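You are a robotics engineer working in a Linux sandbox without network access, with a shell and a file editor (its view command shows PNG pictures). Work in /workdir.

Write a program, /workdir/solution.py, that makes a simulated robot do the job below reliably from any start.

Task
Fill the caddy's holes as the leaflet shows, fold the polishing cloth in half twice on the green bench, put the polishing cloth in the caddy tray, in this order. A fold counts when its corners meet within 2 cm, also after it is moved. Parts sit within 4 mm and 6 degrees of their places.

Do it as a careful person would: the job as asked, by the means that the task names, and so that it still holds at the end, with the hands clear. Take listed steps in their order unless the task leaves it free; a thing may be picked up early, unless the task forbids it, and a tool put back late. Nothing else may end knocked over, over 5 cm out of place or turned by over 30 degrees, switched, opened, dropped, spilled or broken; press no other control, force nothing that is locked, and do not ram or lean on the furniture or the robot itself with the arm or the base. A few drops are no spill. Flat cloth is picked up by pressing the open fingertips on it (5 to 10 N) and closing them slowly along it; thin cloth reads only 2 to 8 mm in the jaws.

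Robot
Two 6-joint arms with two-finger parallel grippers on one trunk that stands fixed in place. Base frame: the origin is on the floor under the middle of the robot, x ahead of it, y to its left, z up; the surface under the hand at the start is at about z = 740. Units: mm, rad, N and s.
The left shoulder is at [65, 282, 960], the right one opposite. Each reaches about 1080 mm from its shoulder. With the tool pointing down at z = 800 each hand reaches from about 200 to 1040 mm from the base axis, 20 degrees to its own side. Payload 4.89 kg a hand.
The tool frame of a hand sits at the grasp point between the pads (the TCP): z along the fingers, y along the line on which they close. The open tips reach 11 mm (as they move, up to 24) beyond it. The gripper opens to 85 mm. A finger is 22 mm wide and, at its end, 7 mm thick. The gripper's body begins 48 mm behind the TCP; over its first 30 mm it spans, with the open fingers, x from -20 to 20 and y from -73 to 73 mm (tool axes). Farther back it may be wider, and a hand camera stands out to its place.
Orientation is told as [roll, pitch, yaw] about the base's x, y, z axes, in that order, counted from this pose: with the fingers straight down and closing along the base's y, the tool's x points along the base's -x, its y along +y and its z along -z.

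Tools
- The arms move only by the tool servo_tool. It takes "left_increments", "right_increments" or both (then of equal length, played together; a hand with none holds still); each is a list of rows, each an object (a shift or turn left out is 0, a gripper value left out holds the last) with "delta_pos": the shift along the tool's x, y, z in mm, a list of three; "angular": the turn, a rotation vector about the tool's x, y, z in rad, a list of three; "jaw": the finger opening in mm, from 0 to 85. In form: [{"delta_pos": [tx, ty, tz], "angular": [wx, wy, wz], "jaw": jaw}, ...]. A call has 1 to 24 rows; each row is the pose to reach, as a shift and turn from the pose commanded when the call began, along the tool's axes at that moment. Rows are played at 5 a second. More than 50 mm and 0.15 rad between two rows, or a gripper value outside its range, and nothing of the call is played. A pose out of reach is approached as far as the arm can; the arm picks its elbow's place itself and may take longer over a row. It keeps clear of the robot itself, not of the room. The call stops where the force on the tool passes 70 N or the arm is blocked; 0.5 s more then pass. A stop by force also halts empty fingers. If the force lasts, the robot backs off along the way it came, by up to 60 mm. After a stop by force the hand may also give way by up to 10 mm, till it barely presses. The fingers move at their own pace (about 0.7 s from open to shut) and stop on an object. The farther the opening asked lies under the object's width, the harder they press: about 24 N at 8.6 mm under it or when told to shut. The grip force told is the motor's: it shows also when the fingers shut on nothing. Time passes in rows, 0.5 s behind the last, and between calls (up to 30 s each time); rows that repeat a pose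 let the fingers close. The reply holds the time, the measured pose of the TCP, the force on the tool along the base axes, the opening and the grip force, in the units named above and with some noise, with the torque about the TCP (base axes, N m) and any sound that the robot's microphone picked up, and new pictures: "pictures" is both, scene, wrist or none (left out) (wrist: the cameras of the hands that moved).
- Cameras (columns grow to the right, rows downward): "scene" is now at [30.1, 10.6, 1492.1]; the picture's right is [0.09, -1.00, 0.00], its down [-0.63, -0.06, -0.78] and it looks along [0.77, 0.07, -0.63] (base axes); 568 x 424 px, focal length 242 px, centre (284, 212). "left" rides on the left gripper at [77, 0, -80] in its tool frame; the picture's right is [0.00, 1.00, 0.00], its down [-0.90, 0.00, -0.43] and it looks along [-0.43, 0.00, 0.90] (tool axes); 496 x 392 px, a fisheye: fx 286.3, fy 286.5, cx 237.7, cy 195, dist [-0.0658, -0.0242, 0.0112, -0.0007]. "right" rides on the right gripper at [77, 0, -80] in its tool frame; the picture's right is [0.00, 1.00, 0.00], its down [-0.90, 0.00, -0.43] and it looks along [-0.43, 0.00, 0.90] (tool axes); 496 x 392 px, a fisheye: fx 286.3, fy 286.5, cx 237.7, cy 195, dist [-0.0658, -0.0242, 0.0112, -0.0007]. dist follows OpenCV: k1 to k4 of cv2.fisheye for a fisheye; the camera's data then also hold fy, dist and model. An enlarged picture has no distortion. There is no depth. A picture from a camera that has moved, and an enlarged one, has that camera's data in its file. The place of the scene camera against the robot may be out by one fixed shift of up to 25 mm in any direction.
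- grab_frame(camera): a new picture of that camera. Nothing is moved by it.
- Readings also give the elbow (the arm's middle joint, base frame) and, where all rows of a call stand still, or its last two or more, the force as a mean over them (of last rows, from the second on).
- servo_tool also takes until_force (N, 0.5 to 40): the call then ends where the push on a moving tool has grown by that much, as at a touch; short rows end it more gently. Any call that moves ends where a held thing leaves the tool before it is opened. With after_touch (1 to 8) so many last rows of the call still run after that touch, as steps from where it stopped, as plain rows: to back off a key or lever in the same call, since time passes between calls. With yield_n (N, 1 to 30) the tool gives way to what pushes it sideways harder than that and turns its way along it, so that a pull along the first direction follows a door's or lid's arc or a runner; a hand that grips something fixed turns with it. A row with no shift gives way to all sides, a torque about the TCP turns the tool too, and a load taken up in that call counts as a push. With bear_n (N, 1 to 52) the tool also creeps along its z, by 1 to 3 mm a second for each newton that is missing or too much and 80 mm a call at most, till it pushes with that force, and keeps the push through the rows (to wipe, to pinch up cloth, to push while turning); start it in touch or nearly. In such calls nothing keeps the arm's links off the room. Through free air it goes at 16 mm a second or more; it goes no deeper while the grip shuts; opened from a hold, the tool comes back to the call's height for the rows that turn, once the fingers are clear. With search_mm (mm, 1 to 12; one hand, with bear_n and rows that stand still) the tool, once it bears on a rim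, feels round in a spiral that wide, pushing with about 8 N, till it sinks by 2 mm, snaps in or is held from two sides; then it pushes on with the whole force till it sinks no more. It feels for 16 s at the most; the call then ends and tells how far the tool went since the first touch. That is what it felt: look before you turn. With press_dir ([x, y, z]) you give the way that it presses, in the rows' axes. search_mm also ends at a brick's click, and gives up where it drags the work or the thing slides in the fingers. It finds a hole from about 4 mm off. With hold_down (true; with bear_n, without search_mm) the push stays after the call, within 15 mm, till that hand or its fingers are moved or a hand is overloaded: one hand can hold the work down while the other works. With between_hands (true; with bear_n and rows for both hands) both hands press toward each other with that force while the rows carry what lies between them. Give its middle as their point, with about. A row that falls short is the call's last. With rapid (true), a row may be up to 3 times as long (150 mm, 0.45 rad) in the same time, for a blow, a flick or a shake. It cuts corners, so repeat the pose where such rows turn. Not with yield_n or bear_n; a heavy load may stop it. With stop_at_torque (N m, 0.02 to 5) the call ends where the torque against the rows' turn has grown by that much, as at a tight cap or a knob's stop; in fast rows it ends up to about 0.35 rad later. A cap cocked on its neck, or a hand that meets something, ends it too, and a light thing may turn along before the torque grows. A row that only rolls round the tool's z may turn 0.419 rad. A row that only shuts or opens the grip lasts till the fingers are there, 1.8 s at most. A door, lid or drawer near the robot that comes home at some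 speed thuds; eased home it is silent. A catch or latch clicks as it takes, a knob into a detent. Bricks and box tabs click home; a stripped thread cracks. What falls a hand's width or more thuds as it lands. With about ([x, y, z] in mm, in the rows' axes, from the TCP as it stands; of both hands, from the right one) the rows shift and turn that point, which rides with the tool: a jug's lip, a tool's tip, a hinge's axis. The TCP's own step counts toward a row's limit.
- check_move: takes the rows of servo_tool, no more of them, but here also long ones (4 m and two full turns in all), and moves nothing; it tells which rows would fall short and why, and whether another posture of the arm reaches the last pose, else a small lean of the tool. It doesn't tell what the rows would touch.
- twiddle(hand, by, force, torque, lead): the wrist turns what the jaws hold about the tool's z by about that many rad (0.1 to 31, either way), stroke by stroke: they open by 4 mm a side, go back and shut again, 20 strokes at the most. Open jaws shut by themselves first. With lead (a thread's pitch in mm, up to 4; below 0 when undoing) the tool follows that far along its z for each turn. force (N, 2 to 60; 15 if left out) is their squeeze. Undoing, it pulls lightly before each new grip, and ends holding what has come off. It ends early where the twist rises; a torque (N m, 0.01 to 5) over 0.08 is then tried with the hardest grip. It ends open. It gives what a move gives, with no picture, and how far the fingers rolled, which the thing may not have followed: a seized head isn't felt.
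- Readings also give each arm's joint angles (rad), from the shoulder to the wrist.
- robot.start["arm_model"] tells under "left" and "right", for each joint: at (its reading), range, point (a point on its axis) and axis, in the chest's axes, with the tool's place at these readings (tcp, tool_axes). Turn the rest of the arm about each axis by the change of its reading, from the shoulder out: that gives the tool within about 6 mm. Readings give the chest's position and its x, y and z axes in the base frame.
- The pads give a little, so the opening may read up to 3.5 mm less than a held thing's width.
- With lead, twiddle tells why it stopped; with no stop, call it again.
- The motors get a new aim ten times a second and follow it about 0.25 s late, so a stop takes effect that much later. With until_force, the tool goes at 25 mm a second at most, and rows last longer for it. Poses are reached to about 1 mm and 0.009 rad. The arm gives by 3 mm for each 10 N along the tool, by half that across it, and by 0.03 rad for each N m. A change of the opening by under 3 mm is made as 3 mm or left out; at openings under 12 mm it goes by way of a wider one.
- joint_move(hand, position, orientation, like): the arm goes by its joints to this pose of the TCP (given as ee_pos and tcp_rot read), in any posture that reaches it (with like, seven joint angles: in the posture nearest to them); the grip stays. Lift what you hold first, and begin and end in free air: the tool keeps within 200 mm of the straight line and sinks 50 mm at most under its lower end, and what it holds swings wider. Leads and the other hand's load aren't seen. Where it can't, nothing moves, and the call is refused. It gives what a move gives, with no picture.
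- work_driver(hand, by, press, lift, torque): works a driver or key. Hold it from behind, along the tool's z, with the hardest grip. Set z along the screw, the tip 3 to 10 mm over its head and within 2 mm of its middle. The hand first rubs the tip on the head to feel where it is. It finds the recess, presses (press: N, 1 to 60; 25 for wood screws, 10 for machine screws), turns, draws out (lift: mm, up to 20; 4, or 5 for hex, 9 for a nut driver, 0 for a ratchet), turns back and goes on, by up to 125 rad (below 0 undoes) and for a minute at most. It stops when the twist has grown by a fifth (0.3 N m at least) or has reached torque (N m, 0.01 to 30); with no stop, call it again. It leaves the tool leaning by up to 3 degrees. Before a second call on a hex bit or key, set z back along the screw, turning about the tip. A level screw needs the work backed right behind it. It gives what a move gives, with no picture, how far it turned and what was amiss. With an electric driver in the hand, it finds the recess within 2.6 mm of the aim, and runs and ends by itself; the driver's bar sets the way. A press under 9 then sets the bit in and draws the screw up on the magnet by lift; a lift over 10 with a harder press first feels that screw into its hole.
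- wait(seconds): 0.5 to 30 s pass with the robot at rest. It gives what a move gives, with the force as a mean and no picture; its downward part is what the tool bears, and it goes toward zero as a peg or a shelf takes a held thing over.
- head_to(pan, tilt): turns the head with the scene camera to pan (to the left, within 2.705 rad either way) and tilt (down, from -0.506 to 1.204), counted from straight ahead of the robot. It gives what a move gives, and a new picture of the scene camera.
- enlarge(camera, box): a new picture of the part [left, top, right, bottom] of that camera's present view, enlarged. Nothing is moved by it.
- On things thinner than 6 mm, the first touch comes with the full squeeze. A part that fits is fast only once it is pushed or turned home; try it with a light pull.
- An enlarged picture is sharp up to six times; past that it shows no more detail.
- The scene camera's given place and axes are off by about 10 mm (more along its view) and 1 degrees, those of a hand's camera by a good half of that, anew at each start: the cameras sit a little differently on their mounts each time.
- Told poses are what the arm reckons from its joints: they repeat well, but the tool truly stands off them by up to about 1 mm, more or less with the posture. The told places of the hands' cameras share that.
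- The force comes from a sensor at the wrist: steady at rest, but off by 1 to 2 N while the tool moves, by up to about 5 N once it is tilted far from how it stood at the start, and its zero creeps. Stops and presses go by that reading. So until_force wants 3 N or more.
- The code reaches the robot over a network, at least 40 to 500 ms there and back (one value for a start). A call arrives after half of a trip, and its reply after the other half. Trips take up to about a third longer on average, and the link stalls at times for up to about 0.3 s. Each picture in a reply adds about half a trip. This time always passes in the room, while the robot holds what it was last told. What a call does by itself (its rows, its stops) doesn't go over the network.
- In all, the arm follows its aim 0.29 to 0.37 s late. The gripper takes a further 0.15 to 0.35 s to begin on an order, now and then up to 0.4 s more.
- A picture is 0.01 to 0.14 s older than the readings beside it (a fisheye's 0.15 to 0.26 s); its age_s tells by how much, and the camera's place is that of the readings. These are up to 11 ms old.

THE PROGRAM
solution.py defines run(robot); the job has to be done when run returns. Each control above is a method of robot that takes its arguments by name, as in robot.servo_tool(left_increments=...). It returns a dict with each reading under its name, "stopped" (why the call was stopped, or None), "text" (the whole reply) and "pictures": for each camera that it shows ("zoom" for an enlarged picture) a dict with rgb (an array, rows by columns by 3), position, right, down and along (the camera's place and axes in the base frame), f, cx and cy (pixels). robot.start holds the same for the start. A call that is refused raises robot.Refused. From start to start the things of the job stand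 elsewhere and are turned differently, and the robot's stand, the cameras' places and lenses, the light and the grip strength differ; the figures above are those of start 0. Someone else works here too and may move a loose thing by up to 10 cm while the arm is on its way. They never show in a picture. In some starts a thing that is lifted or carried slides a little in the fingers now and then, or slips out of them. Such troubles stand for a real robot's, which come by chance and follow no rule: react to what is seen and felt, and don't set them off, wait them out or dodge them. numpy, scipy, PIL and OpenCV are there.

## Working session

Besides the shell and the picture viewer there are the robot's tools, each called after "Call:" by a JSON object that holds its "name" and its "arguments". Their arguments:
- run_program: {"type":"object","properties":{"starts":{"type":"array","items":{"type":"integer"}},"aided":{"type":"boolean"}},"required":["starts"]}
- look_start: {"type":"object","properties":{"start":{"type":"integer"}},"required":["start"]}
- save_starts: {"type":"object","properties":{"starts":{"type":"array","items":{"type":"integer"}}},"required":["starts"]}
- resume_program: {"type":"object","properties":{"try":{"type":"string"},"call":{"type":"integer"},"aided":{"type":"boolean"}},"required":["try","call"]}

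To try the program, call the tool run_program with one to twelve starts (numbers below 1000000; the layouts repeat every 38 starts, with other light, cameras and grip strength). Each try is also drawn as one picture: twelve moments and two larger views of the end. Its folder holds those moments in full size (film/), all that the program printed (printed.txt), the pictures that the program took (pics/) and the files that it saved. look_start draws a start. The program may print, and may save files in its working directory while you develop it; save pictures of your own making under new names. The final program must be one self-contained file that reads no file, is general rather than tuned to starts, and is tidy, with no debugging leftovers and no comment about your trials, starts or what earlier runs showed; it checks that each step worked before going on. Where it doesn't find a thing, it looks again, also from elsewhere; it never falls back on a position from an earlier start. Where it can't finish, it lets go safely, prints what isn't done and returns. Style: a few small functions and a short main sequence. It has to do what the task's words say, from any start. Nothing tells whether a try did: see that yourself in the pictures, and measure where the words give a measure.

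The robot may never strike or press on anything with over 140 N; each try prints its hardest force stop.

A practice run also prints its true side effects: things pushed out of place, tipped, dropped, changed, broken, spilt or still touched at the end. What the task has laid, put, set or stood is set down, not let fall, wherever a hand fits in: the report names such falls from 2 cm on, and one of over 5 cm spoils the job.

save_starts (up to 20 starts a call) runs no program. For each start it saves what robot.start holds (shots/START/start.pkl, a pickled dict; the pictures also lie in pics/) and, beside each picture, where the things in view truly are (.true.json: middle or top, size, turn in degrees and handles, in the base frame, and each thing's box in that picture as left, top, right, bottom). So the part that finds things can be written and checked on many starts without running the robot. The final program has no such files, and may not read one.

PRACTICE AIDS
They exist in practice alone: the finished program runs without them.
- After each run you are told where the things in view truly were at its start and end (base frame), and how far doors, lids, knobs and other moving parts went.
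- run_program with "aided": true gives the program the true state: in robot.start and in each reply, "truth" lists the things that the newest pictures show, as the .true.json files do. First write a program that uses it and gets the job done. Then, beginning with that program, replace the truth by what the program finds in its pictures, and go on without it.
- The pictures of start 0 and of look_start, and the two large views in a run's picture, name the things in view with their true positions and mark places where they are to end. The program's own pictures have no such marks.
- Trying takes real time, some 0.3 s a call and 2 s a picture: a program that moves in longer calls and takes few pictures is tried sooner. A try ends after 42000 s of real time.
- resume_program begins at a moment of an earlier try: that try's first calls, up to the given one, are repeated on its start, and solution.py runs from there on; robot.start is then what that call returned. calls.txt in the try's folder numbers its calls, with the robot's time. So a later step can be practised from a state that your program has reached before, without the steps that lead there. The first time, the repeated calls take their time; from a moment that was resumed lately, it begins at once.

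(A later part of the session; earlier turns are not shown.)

```bash
cd /workdir && cat src/a_head.py src/e_rig.py src/y_main.py src/z_dev.py
```

```text
"""Packs the polishing kit: four parts go into the caddy's holes, then the cloth is spread,
folded twice and laid in the tray. Lengths are in mm, angles in rad, in the base frame."""
import contextlib
import itertools
from collections import namedtuple

import cv2
import numpy as np
from scipy.ndimage import gaussian_filter1d
from scipy.optimize import least_squares
from scipy.spatial.transform import Rotation

BENCH = 740.0
HANDS = ("left", "right")
SIDE = {"left": 1, "right": -1}
UP = np.array([0.0, 0.0, 1.0])
norm = np.linalg.norm


class Trouble(Exception):
    """A step did not work."""


# ---------------------------------------------------------------- geometry

class Pose(namedtuple("Pose", "p R")):
    """A position and a rotation matrix."""

    def at(self, points):
        return np.asarray(points, float) @ self.R.T + self.p

    def local(self, points):
        return (points - self.p) @ self.R

    def shifted(self, by):
        return Pose(self.p + by, self.R)


def joined(outer, inner):
    return Pose(outer.at(inner.p), outer.R @ inner.R)


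def relative(outer, pose):
    return Pose(outer.local(pose.p), outer.R.T @ pose.R)


def turn(angle, axis=UP):
    return Rotation.from_rotvec(angle * np.asarray(axis, float)).as_matrix()


def xyz(point, z=0.0):
    return np.array([point[0], point[1], z], float)


def unit(v):
    return v / (norm(v, axis=-1, keepdims=True) + 1e-9)


def heading(v):
    return np.arctan2(v[1], v[0])


def wrap(angle):
    return (angle + np.pi) % (2 * np.pi) - np.pi


def tool(point, yaw=0.0, pitch=0.0):
    """A hand's pose. With no yaw and pitch the fingers point down and close along y."""
    return Pose(np.array(point, float), turn(yaw) @ turn(np.pi + pitch, (0, 1, 0)))


# ---------------------------------------------------------------- the arms

def arm_plane(hand, pose):
    """The heading of the plane in which the arm lies, how far the arm is stretched (at most 817)
    and the way from the wrist to the joint before it."""
    wrist = pose.at((0, 0, -242)) - (60, 420 * SIDE[hand], 960)
    azimuth = heading(wrist) + SIDE[hand] * np.arcsin(134 / max(norm(wrist[:2]), 134))
    lateral = turn(azimuth)[:, 1]
    link = -100 * unit(np.cross(pose.R[:, 2], lateral))
    return azimuth, norm(wrist + link + 134 * SIDE[hand] * lateral), link


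def angles(hand, pose):
    """Roll, pitch and yaw of a hand; the yaw is the one that the wrist gets to without winding up."""
    roll, pitch, yaw = Rotation.from_matrix(pose.R @ tool(UP).R.T).as_euler("xyz")
    azimuth = arm_plane(hand, pose)[0]
    return np.array([roll, pitch, azimuth + wrap(yaw - azimuth)])


def orientation(roll_pitch_yaw):
    return Rotation.from_euler("xyz", roll_pitch_yaw).as_matrix() @ tool(UP).R


def twist(hand, pose):
    """How far the wrist is turned from its middle."""
    return abs(wrap(heading(-pose.R[:, 0]) - arm_plane(hand, pose)[0]))


def cramped(hand, pose):
    """Whether the wrist is so near to its shoulder that the arm would meet the trunk."""
    return norm(pose.at((0, 0, -242))[:2] - (60, 420 * SIDE[hand])) < 295


def reaches(hand, pose):
    return arm_plane(hand, pose)[1] < 803 and twist(hand, pose) < 2.7 and not cramped(hand, pose)


def leaned(hand, pose):
    """The pose, leant about the fingertips as little as the arm's reach requires."""
    axis = turn(arm_plane(hand, pose)[0])[:, 1] * (1 if cramped(hand, pose) else -1)
    for lean in np.arange(0, 0.9, 0.03):
        leant = spun(pose, lean, axis, (0, 0, tips(0))).shifted(11 * np.sin(lean) * UP)
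        if arm_plane(hand, leant)[1] < 803 and not cramped(hand, leant):
            break
    return leant


def tips(jaw):
    """How far the fingertips reach beyond the TCP."""
    return 24 - 13 * (jaw / 85) ** 3


def body(hand, pose, jaw):
    """A hand with its camera and wrist, taken as a few balls: (centres, radii)."""
    end = tips(jaw)
    balls = np.array([(0, 0, -242, 56), (0, 0, -242, 54), (0, 0, -170, 45), (0, 0, -115, 42), (0, 0, -72, 24),
                      (86, 0, -98, 34)]
                     + [(x, side * y, z, r) for side in (-1, 1) for x, y, z, r in (
                         (-6, jaw / 2 + 4, end - 5, 5), (6, jaw / 2 + 4, end - 5, 5),
                         (0, jaw / 2 + 9, end - 25, 12), (0, jaw / 2 + 16, end - 50, 18), (0, 48, -66, 22))])
    centres = pose.at(balls[:, :3])
    centres[0] += arm_plane(hand, pose)[2]
    return centres, balls[:, 3]


def clearance(hand, pose, jaw, points):
    """The least gap between a hand and the points."""
    centres, radii = body(hand, pose, jaw)
    return (norm(centres[:, None] - points, axis=2).min(1) - radii).min()


def apart(poses, jaw):
    """The least gap between the two hands."""
    (a, radii), (b, _) = (body(hand, poses[hand], jaw) for hand in HANDS)
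    return (norm(a[:, None] - b, axis=2) - radii - radii[:, None]).min()


def steps(routes, step):
    """The hands' poses at short, common steps along their routes."""
    stops = np.array([[np.r_[pose.p, angles(hand, pose)] for pose in route]
                      for hand, route in routes.items()]).swapaxes(0, 1)
    path = []
    for a, b in zip(stops, stops[1:]):
        count = max(norm((b - a)[:, :3], axis=1).max() / step, np.abs(b - a)[:, 3:].sum(1).max() / 0.14)
        path += list(np.linspace(a, b, int(count) + 2)[1:])
    return [{hand: Pose(q[:3], orientation(q[3:])) for hand, q in zip(routes, stop)} for stop in path]


def row(base, pose, jaw):
    change = relative(base, pose)
    return {"delta_pos": change.p.tolist(), "angular": Rotation.from_matrix(change.R).as_rotvec().tolist(),
            **({} if jaw is None else {"jaw": float(jaw)})}


class Rig:
    """The robot, with its latest readings."""

    def __init__(self, robot):
        self.robot, self.now = robot, dict(robot.start)
        self.mounts = {hand: np.zeros(6) for hand in HANDS}
        self.grips = {}

    def call(self, control, **arguments):
        try:
            reply = getattr(self.robot, control)(**arguments)
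        except self.robot.Refused as refusal:
            raise Trouble(f"the robot refused: {refusal}") from refusal
        self.now.update(reply)
        return reply

    def pose(self, hand):
        return Pose(np.array(self.now[hand + "_ee_pos"], float), orientation(self.now[hand + "_tcp_rot"]))

    def poses(self):
        return {hand: self.pose(hand) for hand in HANDS}

    def width(self, hand):
        return self.now[hand + "_grip_width"]

    def holds(self, hand):
        return self.now[hand + "_gripper_force"] > 5 and self.width(hand) > 0.7

    def rows(self, rows, **options):
        return self.call("servo_tool", **{hand + "_increments": rows[hand] for hand in rows}, **options)

    def jaws(self, hands, openings, **options):
        self.rows({hand: [{"jaw": float(w)} for w in openings] for hand in hands}, **options)

    def move(self, routes, step=45, jaw=None, **options):
        """Takes the hands in step through their lists of poses. Tells whether a touch ended the move."""
        empty = jaw is not None or not any(map(self.holds, routes))
        bases = self.poses()
        path = steps({hand: [bases[hand], *route] for hand, route in routes.items()}, step)
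        while path:
            leg = path[:24]
            rows = {hand: [row(bases[hand], stop[hand], jaw) for stop in leg] for hand in routes}
            stopped = self.rows(rows, **options)["stopped"]
            if not stopped:
                bases, path = leg[-1], path[24:]
            elif empty and "left the tool" in stopped:  # cloth has slid off an open finger
                bases = self.poses()
                done = np.argmin([sum(norm(stop[hand].p - bases[hand].p) for hand in routes) for stop in leg])
                path = path[max(done, 1):]
            elif "until_force" in options:
                return True
            else:
                raise Trouble(stopped)
        return False

    def rise(self, hands, by, step=30):
        self.move({hand: [self.pose(hand).shifted(by * UP)] for hand in hands}, step)

    def views(self, hands):
        """Pictures from these hands' cameras, taken once they are at rest."""
        pictures = self.rows({hand: [{}] for hand in hands}, pictures="wrist")["pictures"]
        return [View(pictures[hand], self.mounts[hand]) for hand in hands]

    def view(self, hand):
        return self.views([hand])[0]


def parked(hand):
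    return tool((540, 520 * SIDE[hand], 1120))


def approach(rig, poses, jaw=85):
    """Brings open hands down to these poses from above; a hand that has none gets out of the way."""
    routes = {hand: [parked(hand)] * 2 for hand in HANDS}
    for hand, pose in poses.items():
        here = rig.pose(hand).p
        above = pose.shifted(0.25 * (here - pose.p))
        routes[hand] = [Pose(xyz(above.p, max(above.p[2], BENCH + 190)), pose.R), pose]
    rig.move(routes, jaw=jaw)


def run(robot):
    rig, known = Rig(robot), {}
    try:
        calibrate(rig)
        fill_caddy(rig, known)
        pack_cloth(rig, known)
    except Trouble as trouble:
        print(f"Not done: {trouble}")
    rig.move(aside(rig))
import time as _time, pickle as _pickle, builtins as _b, traceback as _tb
np.set_printoptions(precision=1,suppress=True,linewidth=200)
_log=open('log.txt','w')
def LOG(*a):
    _b.print(*[round(float(x),2) if isinstance(x,(float,np.floating)) else x for x in a],file=_log,flush=True)
def print(*a):
    LOG('PRINT',*a)
TRUTH={}
class _Spy:
    def __init__(s,robot):
        s._r=robot;s.start=robot.start;s.Refused=robot.Refused;s.n=0;s.t0=_time.time();s.last={}
        s.see(robot.start)
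    def see(s,r):
        for t in r.get('truth') or []:
            TRUTH[t['name']]=t
            if 'centre' not in t: continue
            if 'own_corners' in t:
                d=(np.array(t['own_corners']).astype(int).tolist(),t['lies_open'],t['top_z'])
            else: d=(t['centre'],t.get('yaw'),t.get('tilt'))
            if s.last.get(t['name'])!=d: LOG('      TRUE',t['name'],*d)
            s.last[t['name']]=d
    def __getattr__(s,name):
        def f(**k):
            try: r=getattr(s._r,name)(**k)
            except s.Refused as e:
                LOG('REFUSED',name,e);raise
            s.n+=1
            hs=[h for h in HANDS if h+'_increments' in k]
            o={a:b for a,b in k.items() if 'increments' not in a and a!='press_dir'}
            extra=[l for l in r['text'].split('\n') if not l.startswith(('left_','right_','chest','head','time_s','left joints','right joints','truth')) and 'has an f' not in l]
            LOG(f"  #{s.n} {name[:5]} t={r.get('time_s')}/{_time.time()-s.t0:.0f}",*[f"{h[0].upper()}{len(k[h+'_increments'])} {r[h+'_ee_pos']} {np.degrees(r[h+'_tcp_rot']).round().astype(int)} F{r[h+'_wrist_force']} w{r[h+'_grip_width']} g{r[h+'_gripper_force']:.0f}".replace(', ',' ') for h in hs],o or '',*[e.replace('the force on the tool changed by as much as was asked','touch').replace("; the commanded pose now lies on the row's line, as far along as the tool got",'')[:230] for e in extra])
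            s.see(r)
            return r
        return f
_run=run
def run(robot):
    spy=_SC['spy']=_Spy(robot)
    try: _run(spy)
    except Exception: LOG('CRASH',_tb.format_exc());_b.print('CRASH',_tb.format_exc()[-70:])
    _b.print('real',round(_time.time()-spy.t0))
_fit_mounts=fit_mounts
def fit_mounts(shots):
    r=_fit_mounts(shots);LOG('mounts',r);_pickle.dump(r[0],open('mounts.pkl','wb'));return r
_SC={}
def ZOOM(rig,P,half=250):
    if 'c' not in _SC: _SC['c']=View(rig.call('grab_frame',camera='scene')['pictures']['scene'])
    c=_SC['c'];P=np.array(P,float);u,v=c.pixels(P);r=half*c.picture['f']/((P-c.eye)@c.axes[2])
    im=rig.call('enlarge',camera='scene',box=[int(max(0,u-r*1.33)),int(max(0,v-r)),int(min(568,u+r*1.33)),int(min(424,v+r))])['pictures']['zoom']['rgb']
    cv2.imwrite(f'my_{rig.robot.n:04d}z.jpg',im[...,::-1])
_sheet_in=sheet_in
def sheet_in(view,centre,*a):
    _SC['v']=view,centre;return _sheet_in(view,centre,*a)
def _mark(view,c,N,cell,corners):
    im=view.plan(c,N,cell)[::-1,::-1,::-1].copy()
    px=lambda p:(int(N-(p[1]-c[1])/cell),int(N-(p[0]-c[0])/cell))
    for k in corners:
        cv2.line(im,px(k.p),px(k.p-20*cell*k.inward),(255,255,255),2);cv2.putText(im,f'{k.doubt:.0f}',px(k.p+cell*(-24*k.inward+(-6,10,0))),0,0.7,(255,255,255),2)
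    t=TRUTH.get('polishing cloth')
    if t:
        for i,p in enumerate(t['own_corners']): cv2.circle(im,px(p),3,(0,0,255),-1);cv2.putText(im,str(i),px(np.array(p)+0.15*(c-p)),0,0.7,(0,0,200),2)
    return im
def SHEET(rig,sheet):
    view,centre=_SC['v'];c=xyz((sheet.outline.min(0)+sheet.outline.max(0))/2,centre[2]);N=260
    im=_mark(view,c,N,1.0,[k for k in sheet.corners if k.doubt<95])
    cv2.putText(im,f'{sheet.cover:.2f}',(5,N*2-72),0,0.8,(255,255,255),2)
    cv2.imwrite(f'my_{rig.robot.n:04d}s.jpg',im[65:-65])
    LOG('SHEET',sheet.cover,*[f'({k.p[0]:.0f},{k.p[1]:.0f}) d{k.doubt:.0f}' for k in sheet.corners if k.doubt<95])
def CLOSE(point,near):
    view=_SC['v'][0]
    _SC['k']=_SC.get('k',0)+1
    cv2.imwrite(f'my_{_SC["spy"].n:04d}_{_SC["k"]:02d}c.jpg',_mark(view,xyz(point,742),160,0.4,near)[40:-40])
    t=TRUTH.get('polishing cloth')
    LOG('CLOSE',point[:2],*[f'({k.p[0]:.0f},{k.p[1]:.0f}) d{k.doubt:.0f} off{np.sort(norm((np.array(t["own_corners"])-k.p)[:,:2],axis=1))[:2].round() if t else 0}' for k in near])
def TIPS(rig,h):
    im=rig.call('enlarge',camera=h,box=[128,150,348,315])['pictures']['zoom']['rgb']
    cv2.imwrite(f'my_{rig.robot.n:04d}t.jpg',im[...,::-1])
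def PEER(rig,site,frame,length):
    sheet,frame=see_folded(rig,site,'left',frame,length)
    cs={'left':frame} if length<1 else {'right':frame,'left':Pose(frame.at((0,frame.local(sheet.outline)[:,1].max(),0)),frame.R@turn(-np.pi/2))}
    hover(rig,{h:[leaned(h,behind(corner_of(c),-55,z)) for z in (120,35)] for h,c in cs.items()},jaw=85)
    for (h,c),v in zip(cs.items(),rig.views(list(cs))):
        u,w=v.pixels(c.at((20,20,0)))
        pic=rig.call('enlarge',camera=h,box=[int(max(0,u-100)),int(max(0,w-75)),int(min(496,u+100)),int(min(392,w+75))])['pictures']['zoom']
        cv2.imwrite(f'my_{rig.robot.n:04d}p.jpg',pic['rgb'][...,::-1])
        _pickle.dump((pic,v.picture,rig.mounts[h],tuple(c),length,h,TRUTH.get('polishing cloth')),open(f'peer_{rig.robot.n:04d}.pkl','wb'))
def _traced(name):
    f=globals()[name]
    def g(*a,**k):
        LOG('ENTER',name,*[getattr(x,'__name__',x) for x in a if isinstance(x,str) or callable(x)])
        r=f(*a,**k);LOG('EXIT',name);return r
    globals()[name]=g
for _n in 'pinch_up lay_by_two lay_by_one first_fold second_fold stow slide_out clamp'.split(): _traced(_n)
```

```bash
cd /workdir && cat src/b_models.py src/c_view.py src/d_calib.py src/f_parts.py
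```

```text
# ---------------------------------------------------------------- what the things look like
# A shape is a list of convex pieces, each with its colour; its origin is the middle of its foot.

GREEN, WOOD = (70, 110, 85), (205, 175, 140)


def ring(radius, z, x=0.0, y=0.0):
    a = np.linspace(0, 2 * np.pi, 48, endpoint=False)
    return np.c_[x + radius * np.cos(a), y + radius * np.sin(a), np.full(len(a), z)]


def oblong(length, width, z, x=0.0, y=0.0):
    return np.array([[x + i * length / 2, y + j * width / 2, z]
                     for i, j in ((-1, -1), (1, -1), (1, 1), (-1, 1))])


def lathe(*bands):
    """A round shape from bands (lower z, its radius, upper z, its radius, colour)."""
    return [(np.r_[ring(r0, z0), ring(r1, z1)], colour) for z0, r0, z1, r1, colour in bands]


def caddy_shape():
    """The outer box, the tray's floor, the rims, the rack and the rack's four holes."""
    shade = (120, 95, 68)
    pieces = [(np.r_[oblong(220, 303, 0), oblong(220, 303, RIM)], shade),
              (oblong(204, 209, FLOOR, y=TRAY[1]), (175, 155, 115)),
              (oblong(220, 8, RIM, y=-147.5), WOOD), (oblong(220, 86, RIM, y=RACK), WOOD)]
    pieces += [(oblong(8, 303, RIM, x), WOOD) for x in (-106, 106)]
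    pieces += [(ring(radius, RIM, x, RACK), shade) for radius, x in ((23, -79), (15, -31), (28, 24))]
    return pieces + [(oblong(38, 72, RIM, 83, RACK), shade)]


RIM, FLOOR, RACK, TRAY = 28.0, 6.0, 108.5, (0.0, -39.0, 6.0)

# period: the turn after which a thing looks the same again (0 if it is round); width: between
# the jaws; grip: the height at which it is held; hole: its place along the caddy's rack.
Thing = namedtuple("Thing", "name period width grip hole shape")
CADDY = Thing("caddy", 2 * np.pi, None, None, None, caddy_shape())
PARTS = (  # in the leaflet's order
    Thing("shellac bottle", 0, 44, 76, -79, lathe(
        (0, 22, 28, 22, (50, 75, 45)), (28, 22, 67.5, 22, (200, 195, 175)),
        (67.5, 22, 75, 22, (85, 50, 22)), (75, 22, 90, 10, (100, 55, 20)),
        (100.5, 12.5, 116, 12.5, (35, 35, 38)))),
    Thing("oil dropper", 0, 28, 62, -31, lathe(
        (0, 14, 61.5, 14, (180, 185, 185)), (61.5, 14, 72, 8, (190, 195, 195)),
        (71.5, 8.5, 83.5, 8.5, (150, 35, 35)), (83.5, 3.5, 102, 2, (140, 28, 28)))),
    Thing("beeswax jar", 0, 56, 50, 24, lathe(
        (0, 27, 11.5, 27, (140, 150, 140)), (11.5, 27, 41.5, 27, (28, 65, 45)),
        (41.5, 28, 52.5, 28, (100, 85, 25)), (52.5, 28, 54, 26.5, (165, 125, 35)))),
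    Thing("cork block", np.pi, 70, 43, 83, [
        (np.r_[oblong(36, 70, 0), oblong(36, 70, 45)], (135, 90, 52)),
        (oblong(36, 70, 45), (195, 140, 88))]),
)


# ---------------------------------------------------------------- pictures

class View:
    """A picture and its camera, whose pose is corrected by a shift and a turn of its mount."""

    def __init__(self, picture, mount=np.zeros(6)):
        self.picture, self.rgb = picture, picture["rgb"]
        told = np.array([picture["right"], picture["down"], picture["along"]])
        self.eye = picture["position"] + mount[:3] @ told
        self.axes = turn(1.0, mount[3:]) @ told

    def pixels(self, points):
        x, y, z = np.moveaxis((points - self.eye) @ self.axes.T, -1, 0)
        lens = self.picture
        if lens.get("model") == "fisheye":
            r = np.hypot(x, y) + 1e-9
            angle = np.arctan2(r, z)
            scale = angle * np.polyval([*lens["dist"][::-1], 1], angle ** 2) / r
        else:
            scale = 1 / np.maximum(z, 1.0)
        return np.stack([lens["cx"] + lens["f"] * x * scale,
                         lens["cy"] + lens.get("fy", lens["f"]) * y * scale], -1)

    def plan(self, centre, cells, cell, image=None):
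        """The picture cast onto the level plane around centre; rows run along x, columns along y."""
        image = self.rgb if image is None else image
        coarser = cell * self.picture["f"] / norm(centre - self.eye)
        if coarser > 1.3:
            image = cv2.GaussianBlur(image, None, 0.4 * coarser)
        x, y = np.mgrid[-cells:cells + 1, -cells:cells + 1] * cell
        where = self.pixels(centre + np.dstack([x, y, 0 * x])).astype(np.float32)
        return cv2.remap(image, where, None, cv2.INTER_LINEAR)

    def cast(self, points, z):
        """Where the lines of sight through the points meet the level z."""
        rays = points - self.eye
        return self.eye + rays * (z - self.eye[2]) / np.minimum(rays[..., 2:], -1.0)


def draw(view, shape, pose, centre, cell, ground):
    """What View.plan would show around centre if the shape stood at this pose."""
    pieces = [(view.cast(pose.at(points), centre[2]) - centre, colour) for points, colour in shape]
    if (view.eye - centre) @ pose.R[:, 2] < 0:
        pieces.reverse()
    cells = int(min(max(np.abs(points).max() for points, _ in pieces) / cell, 400)) + 6
    size = 2 * cells + 1
    image = np.full((3 * size, 3 * size, 3), ground, np.uint8)
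    for points, colour in pieces:
        corners = np.round(((points[:, 1::-1] / cell + cells) * 3 + 1) * 16).astype(np.int32)
        cv2.fillConvexPoly(image, cv2.convexHull(corners), colour, shift=4)
    return cv2.resize(image, (size, size), interpolation=cv2.INTER_AREA)


def edges(image):
    """Colour gradients, about 1 long at any clear edge whatever the light."""
    level = cv2.GaussianBlur(np.log(image.astype(np.float32) + 15), None, 1.0)
    level -= 0.6 * level.mean(2, keepdims=True)
    slopes = [cv2.Sobel(level, -1, i, 1 - i, scale=0.125) for i in (0, 1)]
    size = np.sqrt((slopes[0] ** 2 + slopes[1] ** 2).sum(2, keepdims=True) + 0.04 ** 2)
    return [slope / size for slope in slopes]


def summit(before, best, after):
    """The offset of a parabola's top from the middle one of three values."""
    return np.clip(0.5 * (after - before) / max(2 * best - before - after, 1e-6), -1, 1)


def match(view, shape, pose, reach, cell, ground=GREEN):
    """Slides the shape by up to reach to where its edges fit best: (fit from 0 to 1, pose)."""
    centre = pose.at(np.mean([points.mean(0) for points, _ in shape], 0) * UP)
    model = edges(draw(view, shape, pose, centre, cell, ground))
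    steps = int(reach / cell) + 1
    seen = edges(view.plan(centre, len(model[0]) // 2 + steps, cell))
    shown = view.plan(centre, len(model[0]) // 2, cell, np.ones(view.rgb.shape[:2], np.float32))
    weight = np.square(model).sum((0, 3))
    fit = sum(cv2.matchTemplate(a, b, cv2.TM_CCORR) for a, b in zip(seen, model))
    fit /= max((weight * shown).sum(), 0.6 * weight.sum())
    i, j = np.add(np.unravel_index(fit[1:-1, 1:-1].argmax(), (2 * steps - 1,) * 2), 1)
    best = np.array([i + summit(*fit[i - 1:i + 2, j]), j + summit(*fit[i, j - 1:j + 2])])
    return float(fit[i, j]), pose.shifted(xyz((best - steps) * cell))


def best_fit(fits):
    return max(fits, key=lambda fit: fit[0])


def spun(pose, angle, axis=UP, pivot=(0, 0, 0)):
    """The pose turned about one of its own points."""
    R = turn(angle, axis) @ pose.R
    return Pose(pose.at(pivot) - R @ pivot, R)


def upright(pose):
    return pose.R[2, 2] > 0.9


def refine(view, thing, pose, cells, ground=GREEN):
    """Fits place and turn on ever finer grids: (fit, pose)."""
    points = np.vstack([points for points, _ in thing.shape])
    middle = (0, 0, points[:, 2].max() / 2)
    for cell in cells:
        if thing.period or not upright(pose):
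            step = 1.5 * cell / norm(points - middle, axis=1).max()
            fits = [match(view, thing.shape, spun(pose, k * step, UP, middle), 4 * cell, cell, ground)
                    for k in range(-2, 3)]
            k = 1 + int(np.argmax([fit for fit, _ in fits[1:-1]]))
            rest = summit(*[fit for fit, _ in fits[k - 1:k + 2]])
            pose = spun(fits[k][1], rest * step, UP, middle)
        fit, pose = match(view, thing.shape, pose, 4 * cell, cell, ground)
    return fit, pose


def search(view, thing, centre, reach, stances=(Pose(np.zeros(3), np.eye(3)),)):
    """The best fit of a thing that rests on the bench within reach of centre: (fit, pose)."""
    cell, tile, step = (7, 300, 6) if thing is CADDY else (3, 130, 15)
    count = round(reach / tile)
    fits = []
    for i, j in itertools.product(range(-count, count + 1), repeat=2):
        spot = xyz(centre, BENCH) + (i * tile, j * tile, 0)
        for stance in stances:
            period = thing.period if upright(stance) else thing.period or 2 * np.pi
            for yaw in np.arange(0, period + 1e-6, np.radians(step)):
                pose = Pose(spot + turn(yaw) @ stance.p, turn(yaw) @ stance.R)
                fits.append(match(view, thing.shape, pose, tile / 2 + cell, cell))
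    fits.sort(key=lambda fit: -fit[0])
    return best_fit(refine(view, thing, pose, (cell, cell / 2)) for _, pose in fits[:6])


# ---------------------------------------------------------------- the hand cameras' mounts

def landmarks(view):
    """Small marks on and near the bench: their places, lines of sight and descriptors."""
    centre, cells, cell = view.cast(view.eye + 600 * view.axes[2] - 350 * UP, BENCH), 410, 0.8
    clear = np.zeros(view.rgb.shape[:2], np.uint8)  # of the lens's rim and of the fingers
    clear[8:235, 40:-50] = clear[235:360, 175:325] = 1
    gray = cv2.cvtColor(view.plan(centre, cells, cell), cv2.COLOR_RGB2GRAY)
    sift = cv2.SIFT_create(nfeatures=1500, contrastThreshold=0.008, enable_precise_upscale=True)
    found = {k.pt: k.size for k in sift.detect(gray, view.plan(centre, cells, cell, clear))}
    marks, looks = sift.compute(gray, [cv2.KeyPoint(*at, size, 0) for at, size in found.items() if size < 14])
    places = np.array([centre + xyz((np.array(k.pt[::-1]) - cells) * cell) for k in marks])
    return places, unit((places - view.eye) @ view.axes.T), looks


def same_marks(a, b):
    """The lines of sight of those landmarks that two pictures share."""
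    unlike = (a[2] ** 2).sum(1)[:, None] + (b[2] ** 2).sum(1) - 2 * a[2] @ b[2].T
    unlike[norm(a[0][:, None] - b[0], axis=2) > 40] = 1e9
    partner = unlike.argmin(1)
    first, second = np.partition(unlike, 1, axis=1)[:, :2].T
    sure = (first < 0.55 * second) & (first < 250 ** 2)
    sure &= unlike.argmin(0)[partner] == np.arange(len(partner))
    return zip(a[1][sure], b[1][partner[sure]])


def fit_mounts(shots):
    """The mounts that make the shots (hand, picture) agree, and how many marks then do."""
    marks = [landmarks(View(picture)) for _, picture in shots]
    pairs = [(i, j, *rays) for i, j in itertools.combinations(range(len(shots)), 2)
             for rays in same_marks(marks[i], marks[j])]
    i, j, rays_i, rays_j = map(np.array, zip(*pairs))

    def gaps(mounts):
        """How far the two sights of each mark pass each other, and their parallax at the bench."""
        views = [View(picture, mounts.reshape(2, 6)[HANDS.index(hand)]) for hand, picture in shots]
        eyes, axes = np.array([v.eye for v in views]), np.array([v.axes for v in views])
        a, b = np.einsum("ni,nij->nj", rays_i, axes[i]), np.einsum("ni,nij->nj", rays_j, axes[j])
        gap = (eyes[i] + a * (BENCH - eyes[i, 2:]) / a[:, 2:]
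               - eyes[j] - b * (BENCH - eyes[j, 2:]) / b[:, 2:])
        across = unit(np.cross(a, eyes[j] - eyes[i]) * (1, 1, 0))
        return (gap * across).sum(1), np.cross(gap, across)[:, 2]

    usual, mounts = np.tile([5, 5, 5, 0.01, 0.01, 0.01], 2), np.zeros(12)
    for scale, flat in ((4, 0), (1.5, 0), (0.6, 1)):
        def misfit(m):
            return np.r_[(np.array(gaps(m)).T * (1, flat)).ravel(), 0.3 * m / usual]
        mounts = least_squares(misfit, mounts, loss="cauchy", f_scale=scale, x_scale=usual).x
    return dict(zip(HANDS, mounts.reshape(2, 6))), int((np.abs(gaps(mounts)[0]) < 1).sum())


def calibrate(rig):
    """Finds how the hand cameras really sit, from views of the bench out of several poses."""
    for aside in (0, 50):
        shots = []
        for x, y, z, yaw, pitch in ((720, 230, 1130, 0, 0), (740, 260, 960, 1.4, 0), (780, 230, 940, 0, 0.35),
                                    (740, 200, 960, -1.4, 0), (640, 230, 930, 0, -0.35)):
            rig.move({hand: [tool((x - aside, side * (y + aside), z), side * yaw, pitch)]
                      for hand, side in SIDE.items()}, jaw=85)
            shots += [(hand, view.picture) for hand, view in zip(HANDS, rig.views(HANDS))]
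        rig.mounts, agreeing = fit_mounts(shots)
        if agreeing > 300:
            return
    raise Trouble("the hand cameras' pictures do not agree")


# ---------------------------------------------------------------- surveying the bench

MAP, MAP_CELLS, MAP_CELL = np.array([800.0, 0.0, BENCH]), 140, 5.0
MAP_POINTS = MAP + np.dstack([*np.mgrid[-MAP_CELLS:MAP_CELLS + 1, -MAP_CELLS:MAP_CELLS + 1],
                              np.zeros((2 * MAP_CELLS + 1,) * 2)]) * MAP_CELL
LOOKOUTS = ((720, 220, 1200), (800, 150, 1060), (760, 430, 1100), (600, 160, 1080))
FOUND = 0.62  # the least fit of a thing that is really there

Scene = namedtuple("Scene", "places bare cloth")


def colours(plan, least=0.32):
    """Masks of the bare bench and of yellow. The bench's own colour is the reference for both."""
    red, green, blue = np.moveaxis(np.log(cv2.GaussianBlur(plan, None, 0.7) + np.float32(8)), 2, 0)
    lit = plan.max(2) > 45
    greenness, yellowness = green - red, green - blue
    bench = lit & (greenness > np.percentile(greenness[lit], 92) - 0.12)
    greenness, yellowness = (c - np.median(c[bench]) for c in (greenness, yellowness))
    return lit & (greenness > -0.17) & (np.abs(yellowness) < 0.2), lit & (yellowness > least) & (greenness < -0.2)


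def tidy(mask, size):
    """The mask without gaps and specks under this size."""
    kernel = np.ones((size, size), np.uint8)
    closed = cv2.morphologyEx(mask.astype(np.uint8), cv2.MORPH_CLOSE, kernel)
    return cv2.morphologyEx(closed, cv2.MORPH_OPEN, kernel)


def hole(part, caddy):
    return Pose(caddy.at((part.hole, RACK, FLOOR)), caddy.R)


def fallen_stances(part):
    """The ways in which a part may lie on its side, with its middle over the origin."""
    size = np.vstack([points for points, _ in part.shape]).max(0)
    stances = [Pose(np.array([-size[2] / 2, 0, size[0]]), turn(np.pi / 2, (0, 1, 0))),
               Pose(np.array([0, size[2] / 2, size[1]]), turn(np.pi / 2, (1, 0, 0)))]
    return stances if part.period else stances[:1]


def find(views, thing, last):
    """A thing's pose on the bench, or None. It is first sought where it was last seen."""
    def attempts():
        if last is not None:
            yield best_fit(refine(view, thing, last, (3, 1.5)) for view in views)
        yield best_fit(search(view, thing, view.eye + (150, 0, 0), 260) for view in views)
        if thing is not CADDY:
            yield best_fit(search(view, thing, view.eye + (150, 0, 0), 260, fallen_stances(thing))
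                           for view in views)
    return next((pose for fit, pose in attempts() if fit > FOUND), None)


def locate(views, part, caddy, last):
    """A part's pose in its hole or on the bench, or None. If it was felt to go in, a poorer sight will do."""
    place = hole(part, caddy)
    showing = [(np.maximum(points, (-np.inf, -np.inf, RIM - FLOOR)), colour) for points, colour in part.shape]
    fit, pose = best_fit(match(view, showing, place, 12, 1.5, ground) for view in views for ground in (WOOD, GREEN))
    fit *= norm(pose.p - place.p) < 7
    if fit > 0.45 and last is not None and norm(last.p - place.p) < 15:
        return place
    pose = find(views, part, last)
    return place if fit > 0.58 and (pose is None or norm(pose.p - place.p) < 15) else pose


def survey(rig, known, wanted):
    """Looks over the bench, from further places if need be, till the caddy and the wanted parts are found."""
    places, masks = {}, []
    for x, y, z in LOOKOUTS:
        rig.move({hand: [tool((x, side * y, z))] for hand, side in SIDE.items()}, jaw=85)
        views = rig.views(HANDS)
        masks += [colours(view.plan(MAP, MAP_CELLS, MAP_CELL)) for view in views]
        if not (caddy := places.get(CADDY.name) or find(views, CADDY, known.get(CADDY.name))):
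            continue
        places[CADDY.name] = caddy
        for part in PARTS:
            if pose := places.get(part.name) or locate(views, part, caddy, known.get(part.name)):
                places[part.name] = pose
        if all(part.name in places for part in wanted):
            known.update(places)
            bare, yellow = np.any(masks, 0)
            return Scene(places, tidy(bare, 3), tidy(yellow & ~bare, 3))
    raise Trouble("not found: " + ", ".join(t.name for t in (CADDY, *wanted) if t.name not in places))


def is_seated(scene, part):
    return norm(scene.places[part.name].p - hole(part, scene.places[CADDY.name]).p) < 1


# ---------------------------------------------------------------- planning a part's move

Grasp = namedtuple("Grasp", "pose width cost")  # the pose is the hand's, in the part's frame
Plan = namedtuple("Plan", "cost hand grasp source target")


def skin(thing):
    """Points all over a thing."""
    if thing is CADDY:
        return np.array([(x, y, RIM) for x in range(-110, 111, 10) for y in range(-150, 151, 10)
                         if abs(x) > 100 or not -145 < y < 65])
    rims = [np.split(points, 2) if np.ptp(points[:, 2]) else (points, np.roll(points, 1, 0))
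            for points, _ in thing.shape]
    return np.vstack([np.linspace(a, b, 4)[:, ::len(a) // 12 or 1].reshape(-1, 3) for a, b in rims])


def obstacles(scene, but=None):
    """Points on the cloth, the caddy and the parts."""
    heap = MAP_POINTS[::3, ::3][scene.cloth[::3, ::3] > 0] + 30 * UP
    if but is not None:
        heap = heap[norm(heap - scene.places[but.name].p, axis=1) > 60]
    return np.vstack([heap] + [scene.places[thing.name].at(skin(thing)) for thing in (CADDY, *PARTS)
                               if thing is not but and thing.name in scene.places])


def grasps(part, pose):
    """Ways to hold a part: leaning helps the reach, and lets a fallen part be stood up."""
    sides = [(0, part.width)] + ([(np.pi / 2, 36)] if part.period else [])
    leans = (0, -4, 4, -10, 10, -20, 20, -30, 30, -40, 40) if upright(pose) else (-45, 45, -60, 60, -35, 35)
    for (yaw, width), lean in itertools.product(sides, leans):
        for back in (0,) if upright(pose) else (0, 8, 17):
            hand = tool((0, 0, part.grip * (1 if upright(pose) else 0.75)), yaw, np.radians(lean))
            yield Grasp(Pose(hand.at((0, 0, -back)), hand.R), width, abs(lean) / 4 + back / 2)


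def best_stance(hand, part, pose, grasp, jaw, points):
    """Of a part's like-looking poses, the one at which this grasp suits the arm best: (cost, pose)."""
    options = [(np.inf, pose)]
    for angle in np.arange(0, 2 * np.pi, part.period or (np.pi / 12 if upright(pose) else np.pi)):
        stance = Pose(pose.p, pose.R @ turn(angle))
        held = joined(stance, grasp.pose)
        if held.R[2, 2] < -0.45 and abs(held.R[2, 1]) < 0.1 and reaches(hand, held.shifted(70 * UP)):
            centres, radii = body(hand, held, jaw)
            gap = min(clearance(hand, held, jaw, points), 4 * (centres[:, 2] - radii - BENCH).min())
            options.append((2 * twist(hand, held) ** 2 + max(14 - gap, 0) + 20 * max(1 - gap, 0), stance))
    return min(options, key=lambda option: option[0])


def relay_spot(scene, part):
    """A bare place that both hands reach, where a part can be stood and taken up afresh."""
    own = norm(MAP_POINTS - scene.places[part.name].p, axis=2) < 45
    room = cv2.distanceTransform(scene.bare | own, cv2.DIST_L2, 5) * MAP_CELL
    far = np.hypot(MAP_POINTS[..., 0] - 60, np.abs(MAP_POINTS[..., 1]) + 420)
    merit = np.minimum(room, 85) - 0.5 * np.maximum(far - 870, 0) - 0.02 * np.abs(far - 800)
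    return MAP_POINTS[np.unravel_index(merit.argmax(), merit.shape)]


def plan_move(scene, part, target, into_hole):
    """The cheapest way for either hand to take the part to the target."""
    points, source, plans = obstacles(scene, part), scene.places[part.name], []
    for hand, grasp in itertools.product(HANDS, grasps(part, source)):
        if into_hole and (grasp.width != part.width or grasp.cost > 5):
            continue
        take, start = best_stance(hand, part, source, grasp, min(grasp.width + 24, 85), points)
        put, end = best_stance(hand, part, target, grasp, grasp.width + 10, points) if take < np.inf else (0, None)
        plans.append(Plan(take + put + grasp.cost, hand, grasp, start, end))
    return min(plans, key=lambda plan: plan.cost, default=Plan(np.inf, *[None] * 4))


# ---------------------------------------------------------------- moving a part

def highest(hand, pose, z):
    """The pose raised towards z, as far as the arm reaches."""
    while pose.p[2] < z and reaches(hand, pose.shifted(5 * UP)):
        pose = pose.shifted(5 * UP)
    return pose


def sight(rig, hand, part, pose):
    """The part's pose from close by."""
    fit, pose = refine(rig.view(hand), part, pose, (3, 1))
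    if fit < 0.45:
        raise Trouble(f"the {part.name} is not where it was")
    return pose


def pick(rig, part, plan):
    """Closes the hand on the part and gives the part's pose in the hand's frame."""
    hand, grasp = plan.hand, plan.grasp
    approach(rig, {hand: highest(hand, joined(plan.source, grasp.pose), BENCH + 155)})
    pose = sight(rig, hand, part, plan.source)
    rig.move({hand: [joined(pose, grasp.pose).shifted(65 * UP)]}, jaw=min(grasp.width + 24, 85))
    pose = sight(rig, hand, part, pose)
    held = joined(pose, grasp.pose)
    if rig.move({hand: [held.shifted(60 * UP), held]}, 10, until_force=6):
        raise Trouble(f"the hand met something on its way down to the {part.name}")
    view = rig.view(hand)
    if view.eye[2] > pose.at(skin(part))[:, 2].max() + 25:
        fit, closer = refine(view, part, pose, (1.5, 0.6))
        LOG('closer',fit,closer.p-pose.p)
        pose = closer if fit > 0.45 else pose
        rig.move({hand: [joined(pose, grasp.pose)]})
    rig.jaws([hand], [grasp.width + 8, grasp.width + 3, grasp.width - 2, grasp.width - 12])
    if abs(rig.width(hand) + 1 - grasp.width) > 4:
        raise Trouble(f"the {part.name} is not in the jaws")
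    inside = relative(rig.pose(hand), pose)
    squared = turn(-heading((inside.R @ grasp.pose.R)[:, 0])) if part.period else np.eye(3)
    return Pose(inside.p * (1, 0, 1), squared @ inside.R)  # the jaws centre it and square it up


def holding(target, inside):
    """The hand's pose that puts a held part at the target."""
    R = target.R @ inside.R.T
    return Pose(target.p - R @ inside.p, R)


def carry(rig, scene, part, plan, inside, goal):
    """Takes the held part over to the goal, no higher than what is in the way requires."""
    hand, points = plan.hand, obstacles(scene, part)
    start, end = rig.pose(hand), holding(goal, inside)
    way = np.linspace(start.p, end.p, 30)
    near = norm(points[:, None, :2] - way[:, :2], axis=2).min(1)
    top = max(points[near < 60, 2].max(initial=BENCH), points[near < 115, 2].max(initial=BENCH) - 60)
    z = max(top + part.grip + 16, end.p[2])
    over = [highest(hand, pose, z) for pose in (start, end)]
    rig.move({hand: [over[0]]}, 20)
    rig.move({hand: [over[1], end]}, 35)
    if abs(rig.width(hand) + 1 - plan.grasp.width) > 4:
        raise Trouble(f"the {part.name} has slipped from the jaws")


def let_go(rig, hand, width):
    rig.jaws([hand], [width + 3, min(width + 12, 85)])
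    rig.move({hand: [highest(hand, rig.pose(hand), BENCH + 165)]}, 25)


def lower(rig, hand, seat):
    """Lowers the held part gently towards its seat. Gives how far short of that it comes to rest."""
    rig.move({hand: [seat.shifted(z * UP) for z in (31, 30)]}, 10)
    rig.move({hand: [seat.shifted(29 * UP)]})
    rig.move({hand: [seat.shifted(-4 * UP)]}, 2, until_force=4)
    LOG('depth',rig.pose(hand).p-seat.p)
    return rig.pose(hand).p[2] - seat.p[2]


def insert(rig, scene, plan, inside):
    """Lines the held part up with its hole and feels it in. Tells whether it stands on the hole's floor."""
    hand, caddy = plan.hand, scene.places[CADDY.name]
    fit, closer = refine(rig.view(hand), CADDY, caddy, (1.2, 0.7))
    LOG('caddy fit',fit,closer.p,np.degrees(heading(closer.R[:,0])))
    if fit < 0.2:
        return False
    for place in (closer, caddy, closer) if fit > 0.45 else (caddy, closer, caddy):
        seat = holding(joined(place, relative(caddy, plan.target)), inside)
        short = lower(rig, hand, seat)
        if short > 2:
            feeling = {"search_mm": 4} if short > 19 else {}
            rig.rows({hand: [{}] * 8}, bear_n=8, press_dir=(-UP @ seat.R).tolist(), **feeling)
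            LOG('searched',rig.pose(hand).p-seat.p)
        if rig.pose(hand).p[2] < seat.p[2] + 8:  # it may have slid in the jaws
            return True
        rig.rise([hand], seat.p[2] + 36 - rig.pose(hand).p[2], 10)
    return False


def move_part(rig, scene, part):
    """Puts the part in its hole or, if no hand can do that in one go, on a place in between.
    Gives its new pose."""
    plan = plan_move(scene, part, hole(part, scene.places[CADDY.name]), True)
    direct = plan.cost < 60
    if not direct:
        spot = relay_spot(scene, part)
        plan = min((plan_move(scene, part, Pose(spot, turn(yaw)), False)
                    for yaw in np.arange(0, part.period + 1e-6, np.pi / 4)), key=lambda plan: plan.cost)
    LOG('plan',part.name,direct,plan.cost,plan.hand,plan.grasp.cost,plan.source.p,plan.target and plan.target.p)
    if plan.cost == np.inf:
        raise Trouble(f"the {part.name} is out of reach")
    inside = pick(rig, part, plan)
    carry(rig, scene, part, plan, inside, plan.target.shifted((36 if direct else 14) * UP))
    if direct and not insert(rig, scene, plan, inside):
        direct, plan = False, plan._replace(target=plan.source)
        carry(rig, scene, part, plan, inside, plan.target.shifted(14 * UP))
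    if not direct:
        rig.move({plan.hand: [holding(plan.target.shifted(-10 * UP), inside)]}, 2, until_force=4)
    let_go(rig, plan.hand, plan.grasp.width)
    return plan.target


def withdraw(rig):
    """Sets down whatever the hands hold and lifts them clear."""
    for hand in HANDS:
        if rig.holds(hand):
            here = rig.pose(hand)
            rig.move({hand: [Pose(xyz(here.p, BENCH + 20), here.R)]}, 4, until_force=4)
        let_go(rig, hand, min(rig.width(hand) + 3, 82))


def fill_caddy(rig, known):
    for _ in range(6 * len(PARTS)):
        scene = survey(rig, known, PARTS)
        left = [part for part in PARTS if not is_seated(scene, part)]
        if not left:
            return scene
        try:
            known[left[0].name] = move_part(rig, scene, left[0])
        except Trouble as trouble:
            print(f"Trying again: {trouble}")
            withdraw(rig)
    raise Trouble(f"the {left[0].name} is not in its hole")
```

```bash
cd /workdir && cat src/x_base.py src/x5.py; cat dev/story.py; cat dev/offs.py; cat lg.sh; ls runs | tail -20; cat runs/068*/log.txt | cut -c1-200 | grep -v TRUE | grep -E "w[0-9]" | head -5
```

```text
def own():
    return np.array(TRUTH['polishing cloth']['own_corners'],float)
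def inward(C,k):
    return unit((unit(C[(k+1)%4]-C[k])+unit(C[k-1]-C[k]))*(1,1,0))
def hz(rig,h,P,half):
    c=rig.view(h);P=np.array(P,float);u,v=c.pixels(P);r=half*c.picture['f']/norm(P-c.eye)
    im=rig.call('enlarge',camera=h,box=[int(max(0,u-r*1.33)),int(max(0,v-r)),int(min(496,u+r*1.33)),int(min(392,v+r))])['pictures']['zoom']['rgb']
    cv2.imwrite(f'my_{rig.robot.n:04d}h.jpg',im[...,::-1])
def hv(rig,hs=HANDS):
    for h,v in zip(hs,rig.views(hs)): cv2.imwrite(f'my_{rig.robot.n:04d}{h[0]}.jpg',v.rgb[110:380,60:420,::-1])
def tr(f,*a,**k):
    try: return f(*a,**k)
    except Trouble as t: LOG('TROUBLE',t)
def mounts(rig,run):
    rig.mounts=_pickle.load(open(f'/workdir/runs/{run}/mounts.pkl','rb'))
def resumed(robot,run):
    rig=Rig(robot);rig.call('wait',seconds=0.5);mounts(rig,run)
    a,b=_pickle.load(open(f'/workdir/runs/{run}/site.pkl','rb'))
    return rig,Site(a[0]-9*(run<"039"),*a[1:]),Pose(*b)
def knowing(caddy):
    return {CADDY.name:caddy,**{p.name:hole(p,caddy) for p in PARTS}}
def tipzoom(rig,h):
    im=rig.call('enlarge',camera=h,box=[158,150,318,270])['pictures']['zoom']['rgb']
    cv2.imwrite(f'my_{rig.robot.n:04d}h.jpg',im[...,::-1])
def scrape(rig,hand,point,inward,depth=22,opening=40,tilt=0.0,bear=7,pics=False):
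    s=min((1,-1),key=lambda s:twist(hand,tool(point,heading(inward)-s*np.pi/2)))
    pose=tool(xyz(point+(depth-opening/2)*inward,BENCH+6+tips(opening)),heading(inward)-s*np.pi/2)
    pose=spun(pose,tilt,np.cross(inward,UP),(0,0,tips(opening)))
    rig.move({hand:[pose.shifted(30*UP)]},20,jaw=opening)
    rig.move({hand:[pose]},5,until_force=6)
    rig.rows({hand:[{}]*5},bear_n=bear)
    for ws in ([np.arange(opening-4,11,-4.),[8,4,0,0,0,0]] if pics else [list(np.arange(opening-4,3,-4.))+[0]*4]):
        w0=rig.width(hand)
        rig.rows({hand:[{'jaw':float(w),'delta_pos':((w0-w)/2*inward@pose.R).tolist()} for w in ws]},bear_n=bear)
        if pics: tipzoom(rig,hand)
RUN='050_start0'
def face(rig,hand,c,inset,opening,final,bear=7,lift=110):
    pose=behind(c,inset,1)
    rig.move({hand:[pose.shifted(30*UP)]},30,jaw=opening)
    rig.move({hand:[pose]},5,until_force=5)
    rig.rows({hand:[{}]*4+[{'jaw':float(j)} for j in [*np.arange(opening-4,final+3,-4),final,final,final,final]]},bear_n=bear)
    w=rig.width(hand);g=rig.now[hand+'_gripper_force']
    tr(rig.rise,[hand],lift,15);rig.call('wait',seconds=2);rig.view(hand);TIPS(rig,hand)
    C=own();LOG('RESULT',inset,opening,final,bear,'w',w,g,rig.width(hand),'z',C[:2,2]-740)
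    tr(rig.move,{hand:[pose.shifted(10*UP-10*c.inward)]},20)
    rig.jaws([hand],[30,30]);rig.rise([hand],85);rig.view(hand);TIPS(rig,hand);LOG('RESULT    after',own()[:2].round().astype(int).tolist())
def run(robot):
    rig,site,caddy=resumed(robot,RUN)
    rig.move(aside(rig))
    C=own();k=C[:,1].argmax();P=C[k]
    sheet=see_cloth(rig,site,'left',C.mean(0)+(70,0,0))
    c=corner_near(sheet,P,30)
    for a in ((40,28,4),(40,28,3),(40,28,2.5),(40,22,3),(40,22,2),(40,34,3),(40,28,0)):
        face(rig,'left',c._replace(p=own()[0]),*a)
# story.py RUN [starts]: the cloth's story in few words
import sys,glob,re,ast,numpy as np
def pairs(C):
    C=np.array(C,float);d=lambda i,j:np.linalg.norm(C[i]-C[j]);p=lambda i,j:np.linalg.norm((C[i]-C[j])[:2])
    m=max(d(i,j) for i in range(4) for j in range(i))
    if m<70: return f'<{m:.0f}>'
    a=min([((0,1),(2,3)),((1,2),(0,3))],key=lambda q:d(*q[0])+d(*q[1]))
    a=sorted(a,key=lambda q:-C[q[0]][1])
    return '<'+' '.join(f'{d(i,j):.0f}' for i,j in a)+'>'
for f in sorted(glob.glob(f'/workdir/runs/{sys.argv[1]}_start*/log.txt'),key=lambda f:int(f.split('start')[1].split('/')[0])):
    st=f.split('start')[1].split('/')[0]
    if sys.argv[2:] and st not in sys.argv[2:]: continue
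    out=[];C=None;n=0;free=0;wait=0
    for l in open(f):
        if m:=re.match(r'  #(\d+) ',l): n=int(m[1])
        if 'TRUE polishing cloth' in l: C=ast.literal_eval(l[l.index('[['):l.index(']]')+2])
        if l.startswith('SITE'): out.append(f'\n   SITE#{n}({l.split()[1][:3]},{float(l.split()[2]):.0f})')
        if l.startswith('SHEET'): out.append('s'+l.split()[1].lstrip('0'))
        w=l.split()
        if l.startswith('ENTER pinch_up'): style=w[3][0]
        if "'bear_n': 7" in l:
            h=re.search(r' ([LR])\d+ \[([^\]]*)\]',l);P=np.array(h[2].split(),float);wd=float(re.search(r' w([\d.]+)',l)[1])
            d=np.linalg.norm(np.array(C)[:,:2]-P[:2],axis=1) if C else np.array([99])
            out.append((h[1] if style=='h' else h[1].lower())+(str(d.argmin()) if d.min()<(60 if style=='h' else 24) else '?')+('x' if wd<0.7 else f'w{wd:.0f}' if wd>2.4 else ''))
        if l.startswith('NEAT'): out.append('n({:.0f},{:.0f},{:.0f})'.format(*map(float,w[1:])))
        if l.startswith('FRONT'): out.append('c')
        if l.startswith('SPAN'): out.append('sp'+w[1][:3])
        if l.startswith('ENTER lay_by_one'): out.append('one')
        if l.startswith('ENTER first_fold'): out.append(f'F1#{n}')
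        if l.startswith('EXIT') and w[1] in('first_fold','second_fold','stow','slide_out'): out.append({'fi':'fold1','se':'fold2','st':'stow','sl':'slide'}[w[1][:2]]+(pairs(C) if C else ''))
        if l.startswith('OBLONG'): ob='ob('+','.join(x[1:] if x[0]=='0' else x for x in (w[1],w[2],w[4]))+')'
        if 'neatly folded' in l: out.append(ob)

        if l.startswith('STOWED'): out.append(f'STOWED#{n}:'+l.split()[1][:3])
        if l.startswith(('PRINT','CRASH','REFUSED')): out.append(f'[#{n} '+l.strip().replace('PRINT ','').replace('Trying again: ','')[:42]+']')
        if 'out of reach,' in l: out.append(f'(reach#{n})')
        if 'thud' in l: out.append(f'(thud#{n})')
    print(st+':',*out)
# offs.py RUN...: layer offsets. u: along the strip towards the staying end, v: outwards from the crease
import sys,glob,re,ast,numpy as np
f_=lambda v:'('+' '.join(f'{x:3.0f}' for x in v)+')'
for run in sys.argv[1:]:
  for f in sorted(glob.glob(f'/workdir/runs/{run}_start*/log.txt'),key=lambda f:int(f.split('start')[1].split('/')[0])):
    C=None;order=None;out=[]
    for l in open(f):
        if 'TRUE polishing cloth' in l: C=np.array(ast.literal_eval(l[l.index('[['):l.index(']]')+2]),float)
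        if C is None: continue
        if l.startswith('FREE'):
            z=np.argsort(-C[:,2]);y=lambda k:C[k,1]
            order=[max(z[:2],key=y),max(z[2:],key=y),min(z[:2],key=y),min(z[2:],key=y)]
        if order is None or not l.startswith('EXIT'): continue
        w=l.split()[1];Q=C[order]
        d=(Q[0]+Q[1]-Q[2]-Q[3])/2
        if np.linalg.norm(d)>200:
            u=d*(1,1,0)/np.linalg.norm(d[:2]);R=np.array([u,[-u[1],u[0],0],[0,0,1]]).T
        m=max(np.linalg.norm(a-b) for a in Q for b in Q)
        pr=f'L{f_(((Q[0]-Q[1])@R)[:2])} R{f_(((Q[2]-Q[3])@R)[:2])}'
        if w=='first_fold': out.append(f'\n   f1 {pr}')
        if w=='slide_out' and m>200: out.append(f'sl {pr}')
        if w=='slide_out' and m<200: out.append(f'sl<{m:.0f}>')
        if w=='second_fold': out.append(f'f2 {pr} RL{f_(-d@R)} <{m:.0f}>')
        if w=='stow': out.append(f'stow<{m:.0f}>')
    if out: print(f.split('/')[3].replace('start',''),' '.join(out)[2:])
#!/bin/bash
# lg.sh run_start from to : compact log
awk -v a=$2 -v b=$3 '/^  #/{n=substr($1,2)+0} n>=a&&n<=b' /workdir/runs/$1/log.txt | grep -v -e 'TRUE [^p]' -e 'TRUE polishing caddy' -e enlar -e grab_ -e "'pictures'" -e ENTER -e EXIT | sed -E 's/      TRUE polishing cloth/   T/; s/servo t=[0-9.]+\/[0-9]+ //; s/([0-9]{2,})\.[0-9]+/\1/g; s/, /,/g; s/np.float64//g; /until|bear/!s/ F\[[^]]*\]//g; s/\[ *-?[01] +-?[01] +(-?[0-9]+)\]/a\1/g; s/ g[0-9]+//g; s/\]\] .*/]]/; s/\],\[/ | /g; s/\[\[|\]\]//g' | cut -c1-170 | uniq
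063_start34
063_start35
063_start36
063_start37
064_start0
065_start0
066_start0
067_start1
067_start11
067_start13
067_start14
067_start15
067_start16
067_start2
067_start3
067_start4
067_start6
067_start7
067_start9
068_start0
  #2 servo t=441.0/3 L11 [538.9 520.1 1119.8] [0 0 0] F[0.7 -0.5 -0.2] w17.5 g0 R11 [539.9 -520.0 1119.6] [0 0 0] F[0.8 -0.2 0.3] w17.5 g0 
  #3 servo t=443.8/4 L10 [697.2 125.2 1168.1] [  0  12 -14] F[0.2 -0.3 0.1] w17.5 g0 R10 [539.8 -519.9 1120.8] [0 0 0] F[0.2 0.2 0.4] w17.5 g0 
  #4 servo t=444.7/6 L1 [697.2 126.1 1167.7] [  0  12 -14] F[0.5 -0.1 0.1] w17.5 g0 {'pictures': 'wrist'}
  #5 servo t=448.5/8 L14 [645.1 231.9 794.7] [  0   0 -78] F[0.5 -0.3 0.3] w27.7 g0 
  #6 servo t=450.5/11 L6 [645.4 230.6 766.1] [  0   0 -78] F[0.3 0.3 2.7] w28.1 g1 {'until_force': 5}
```

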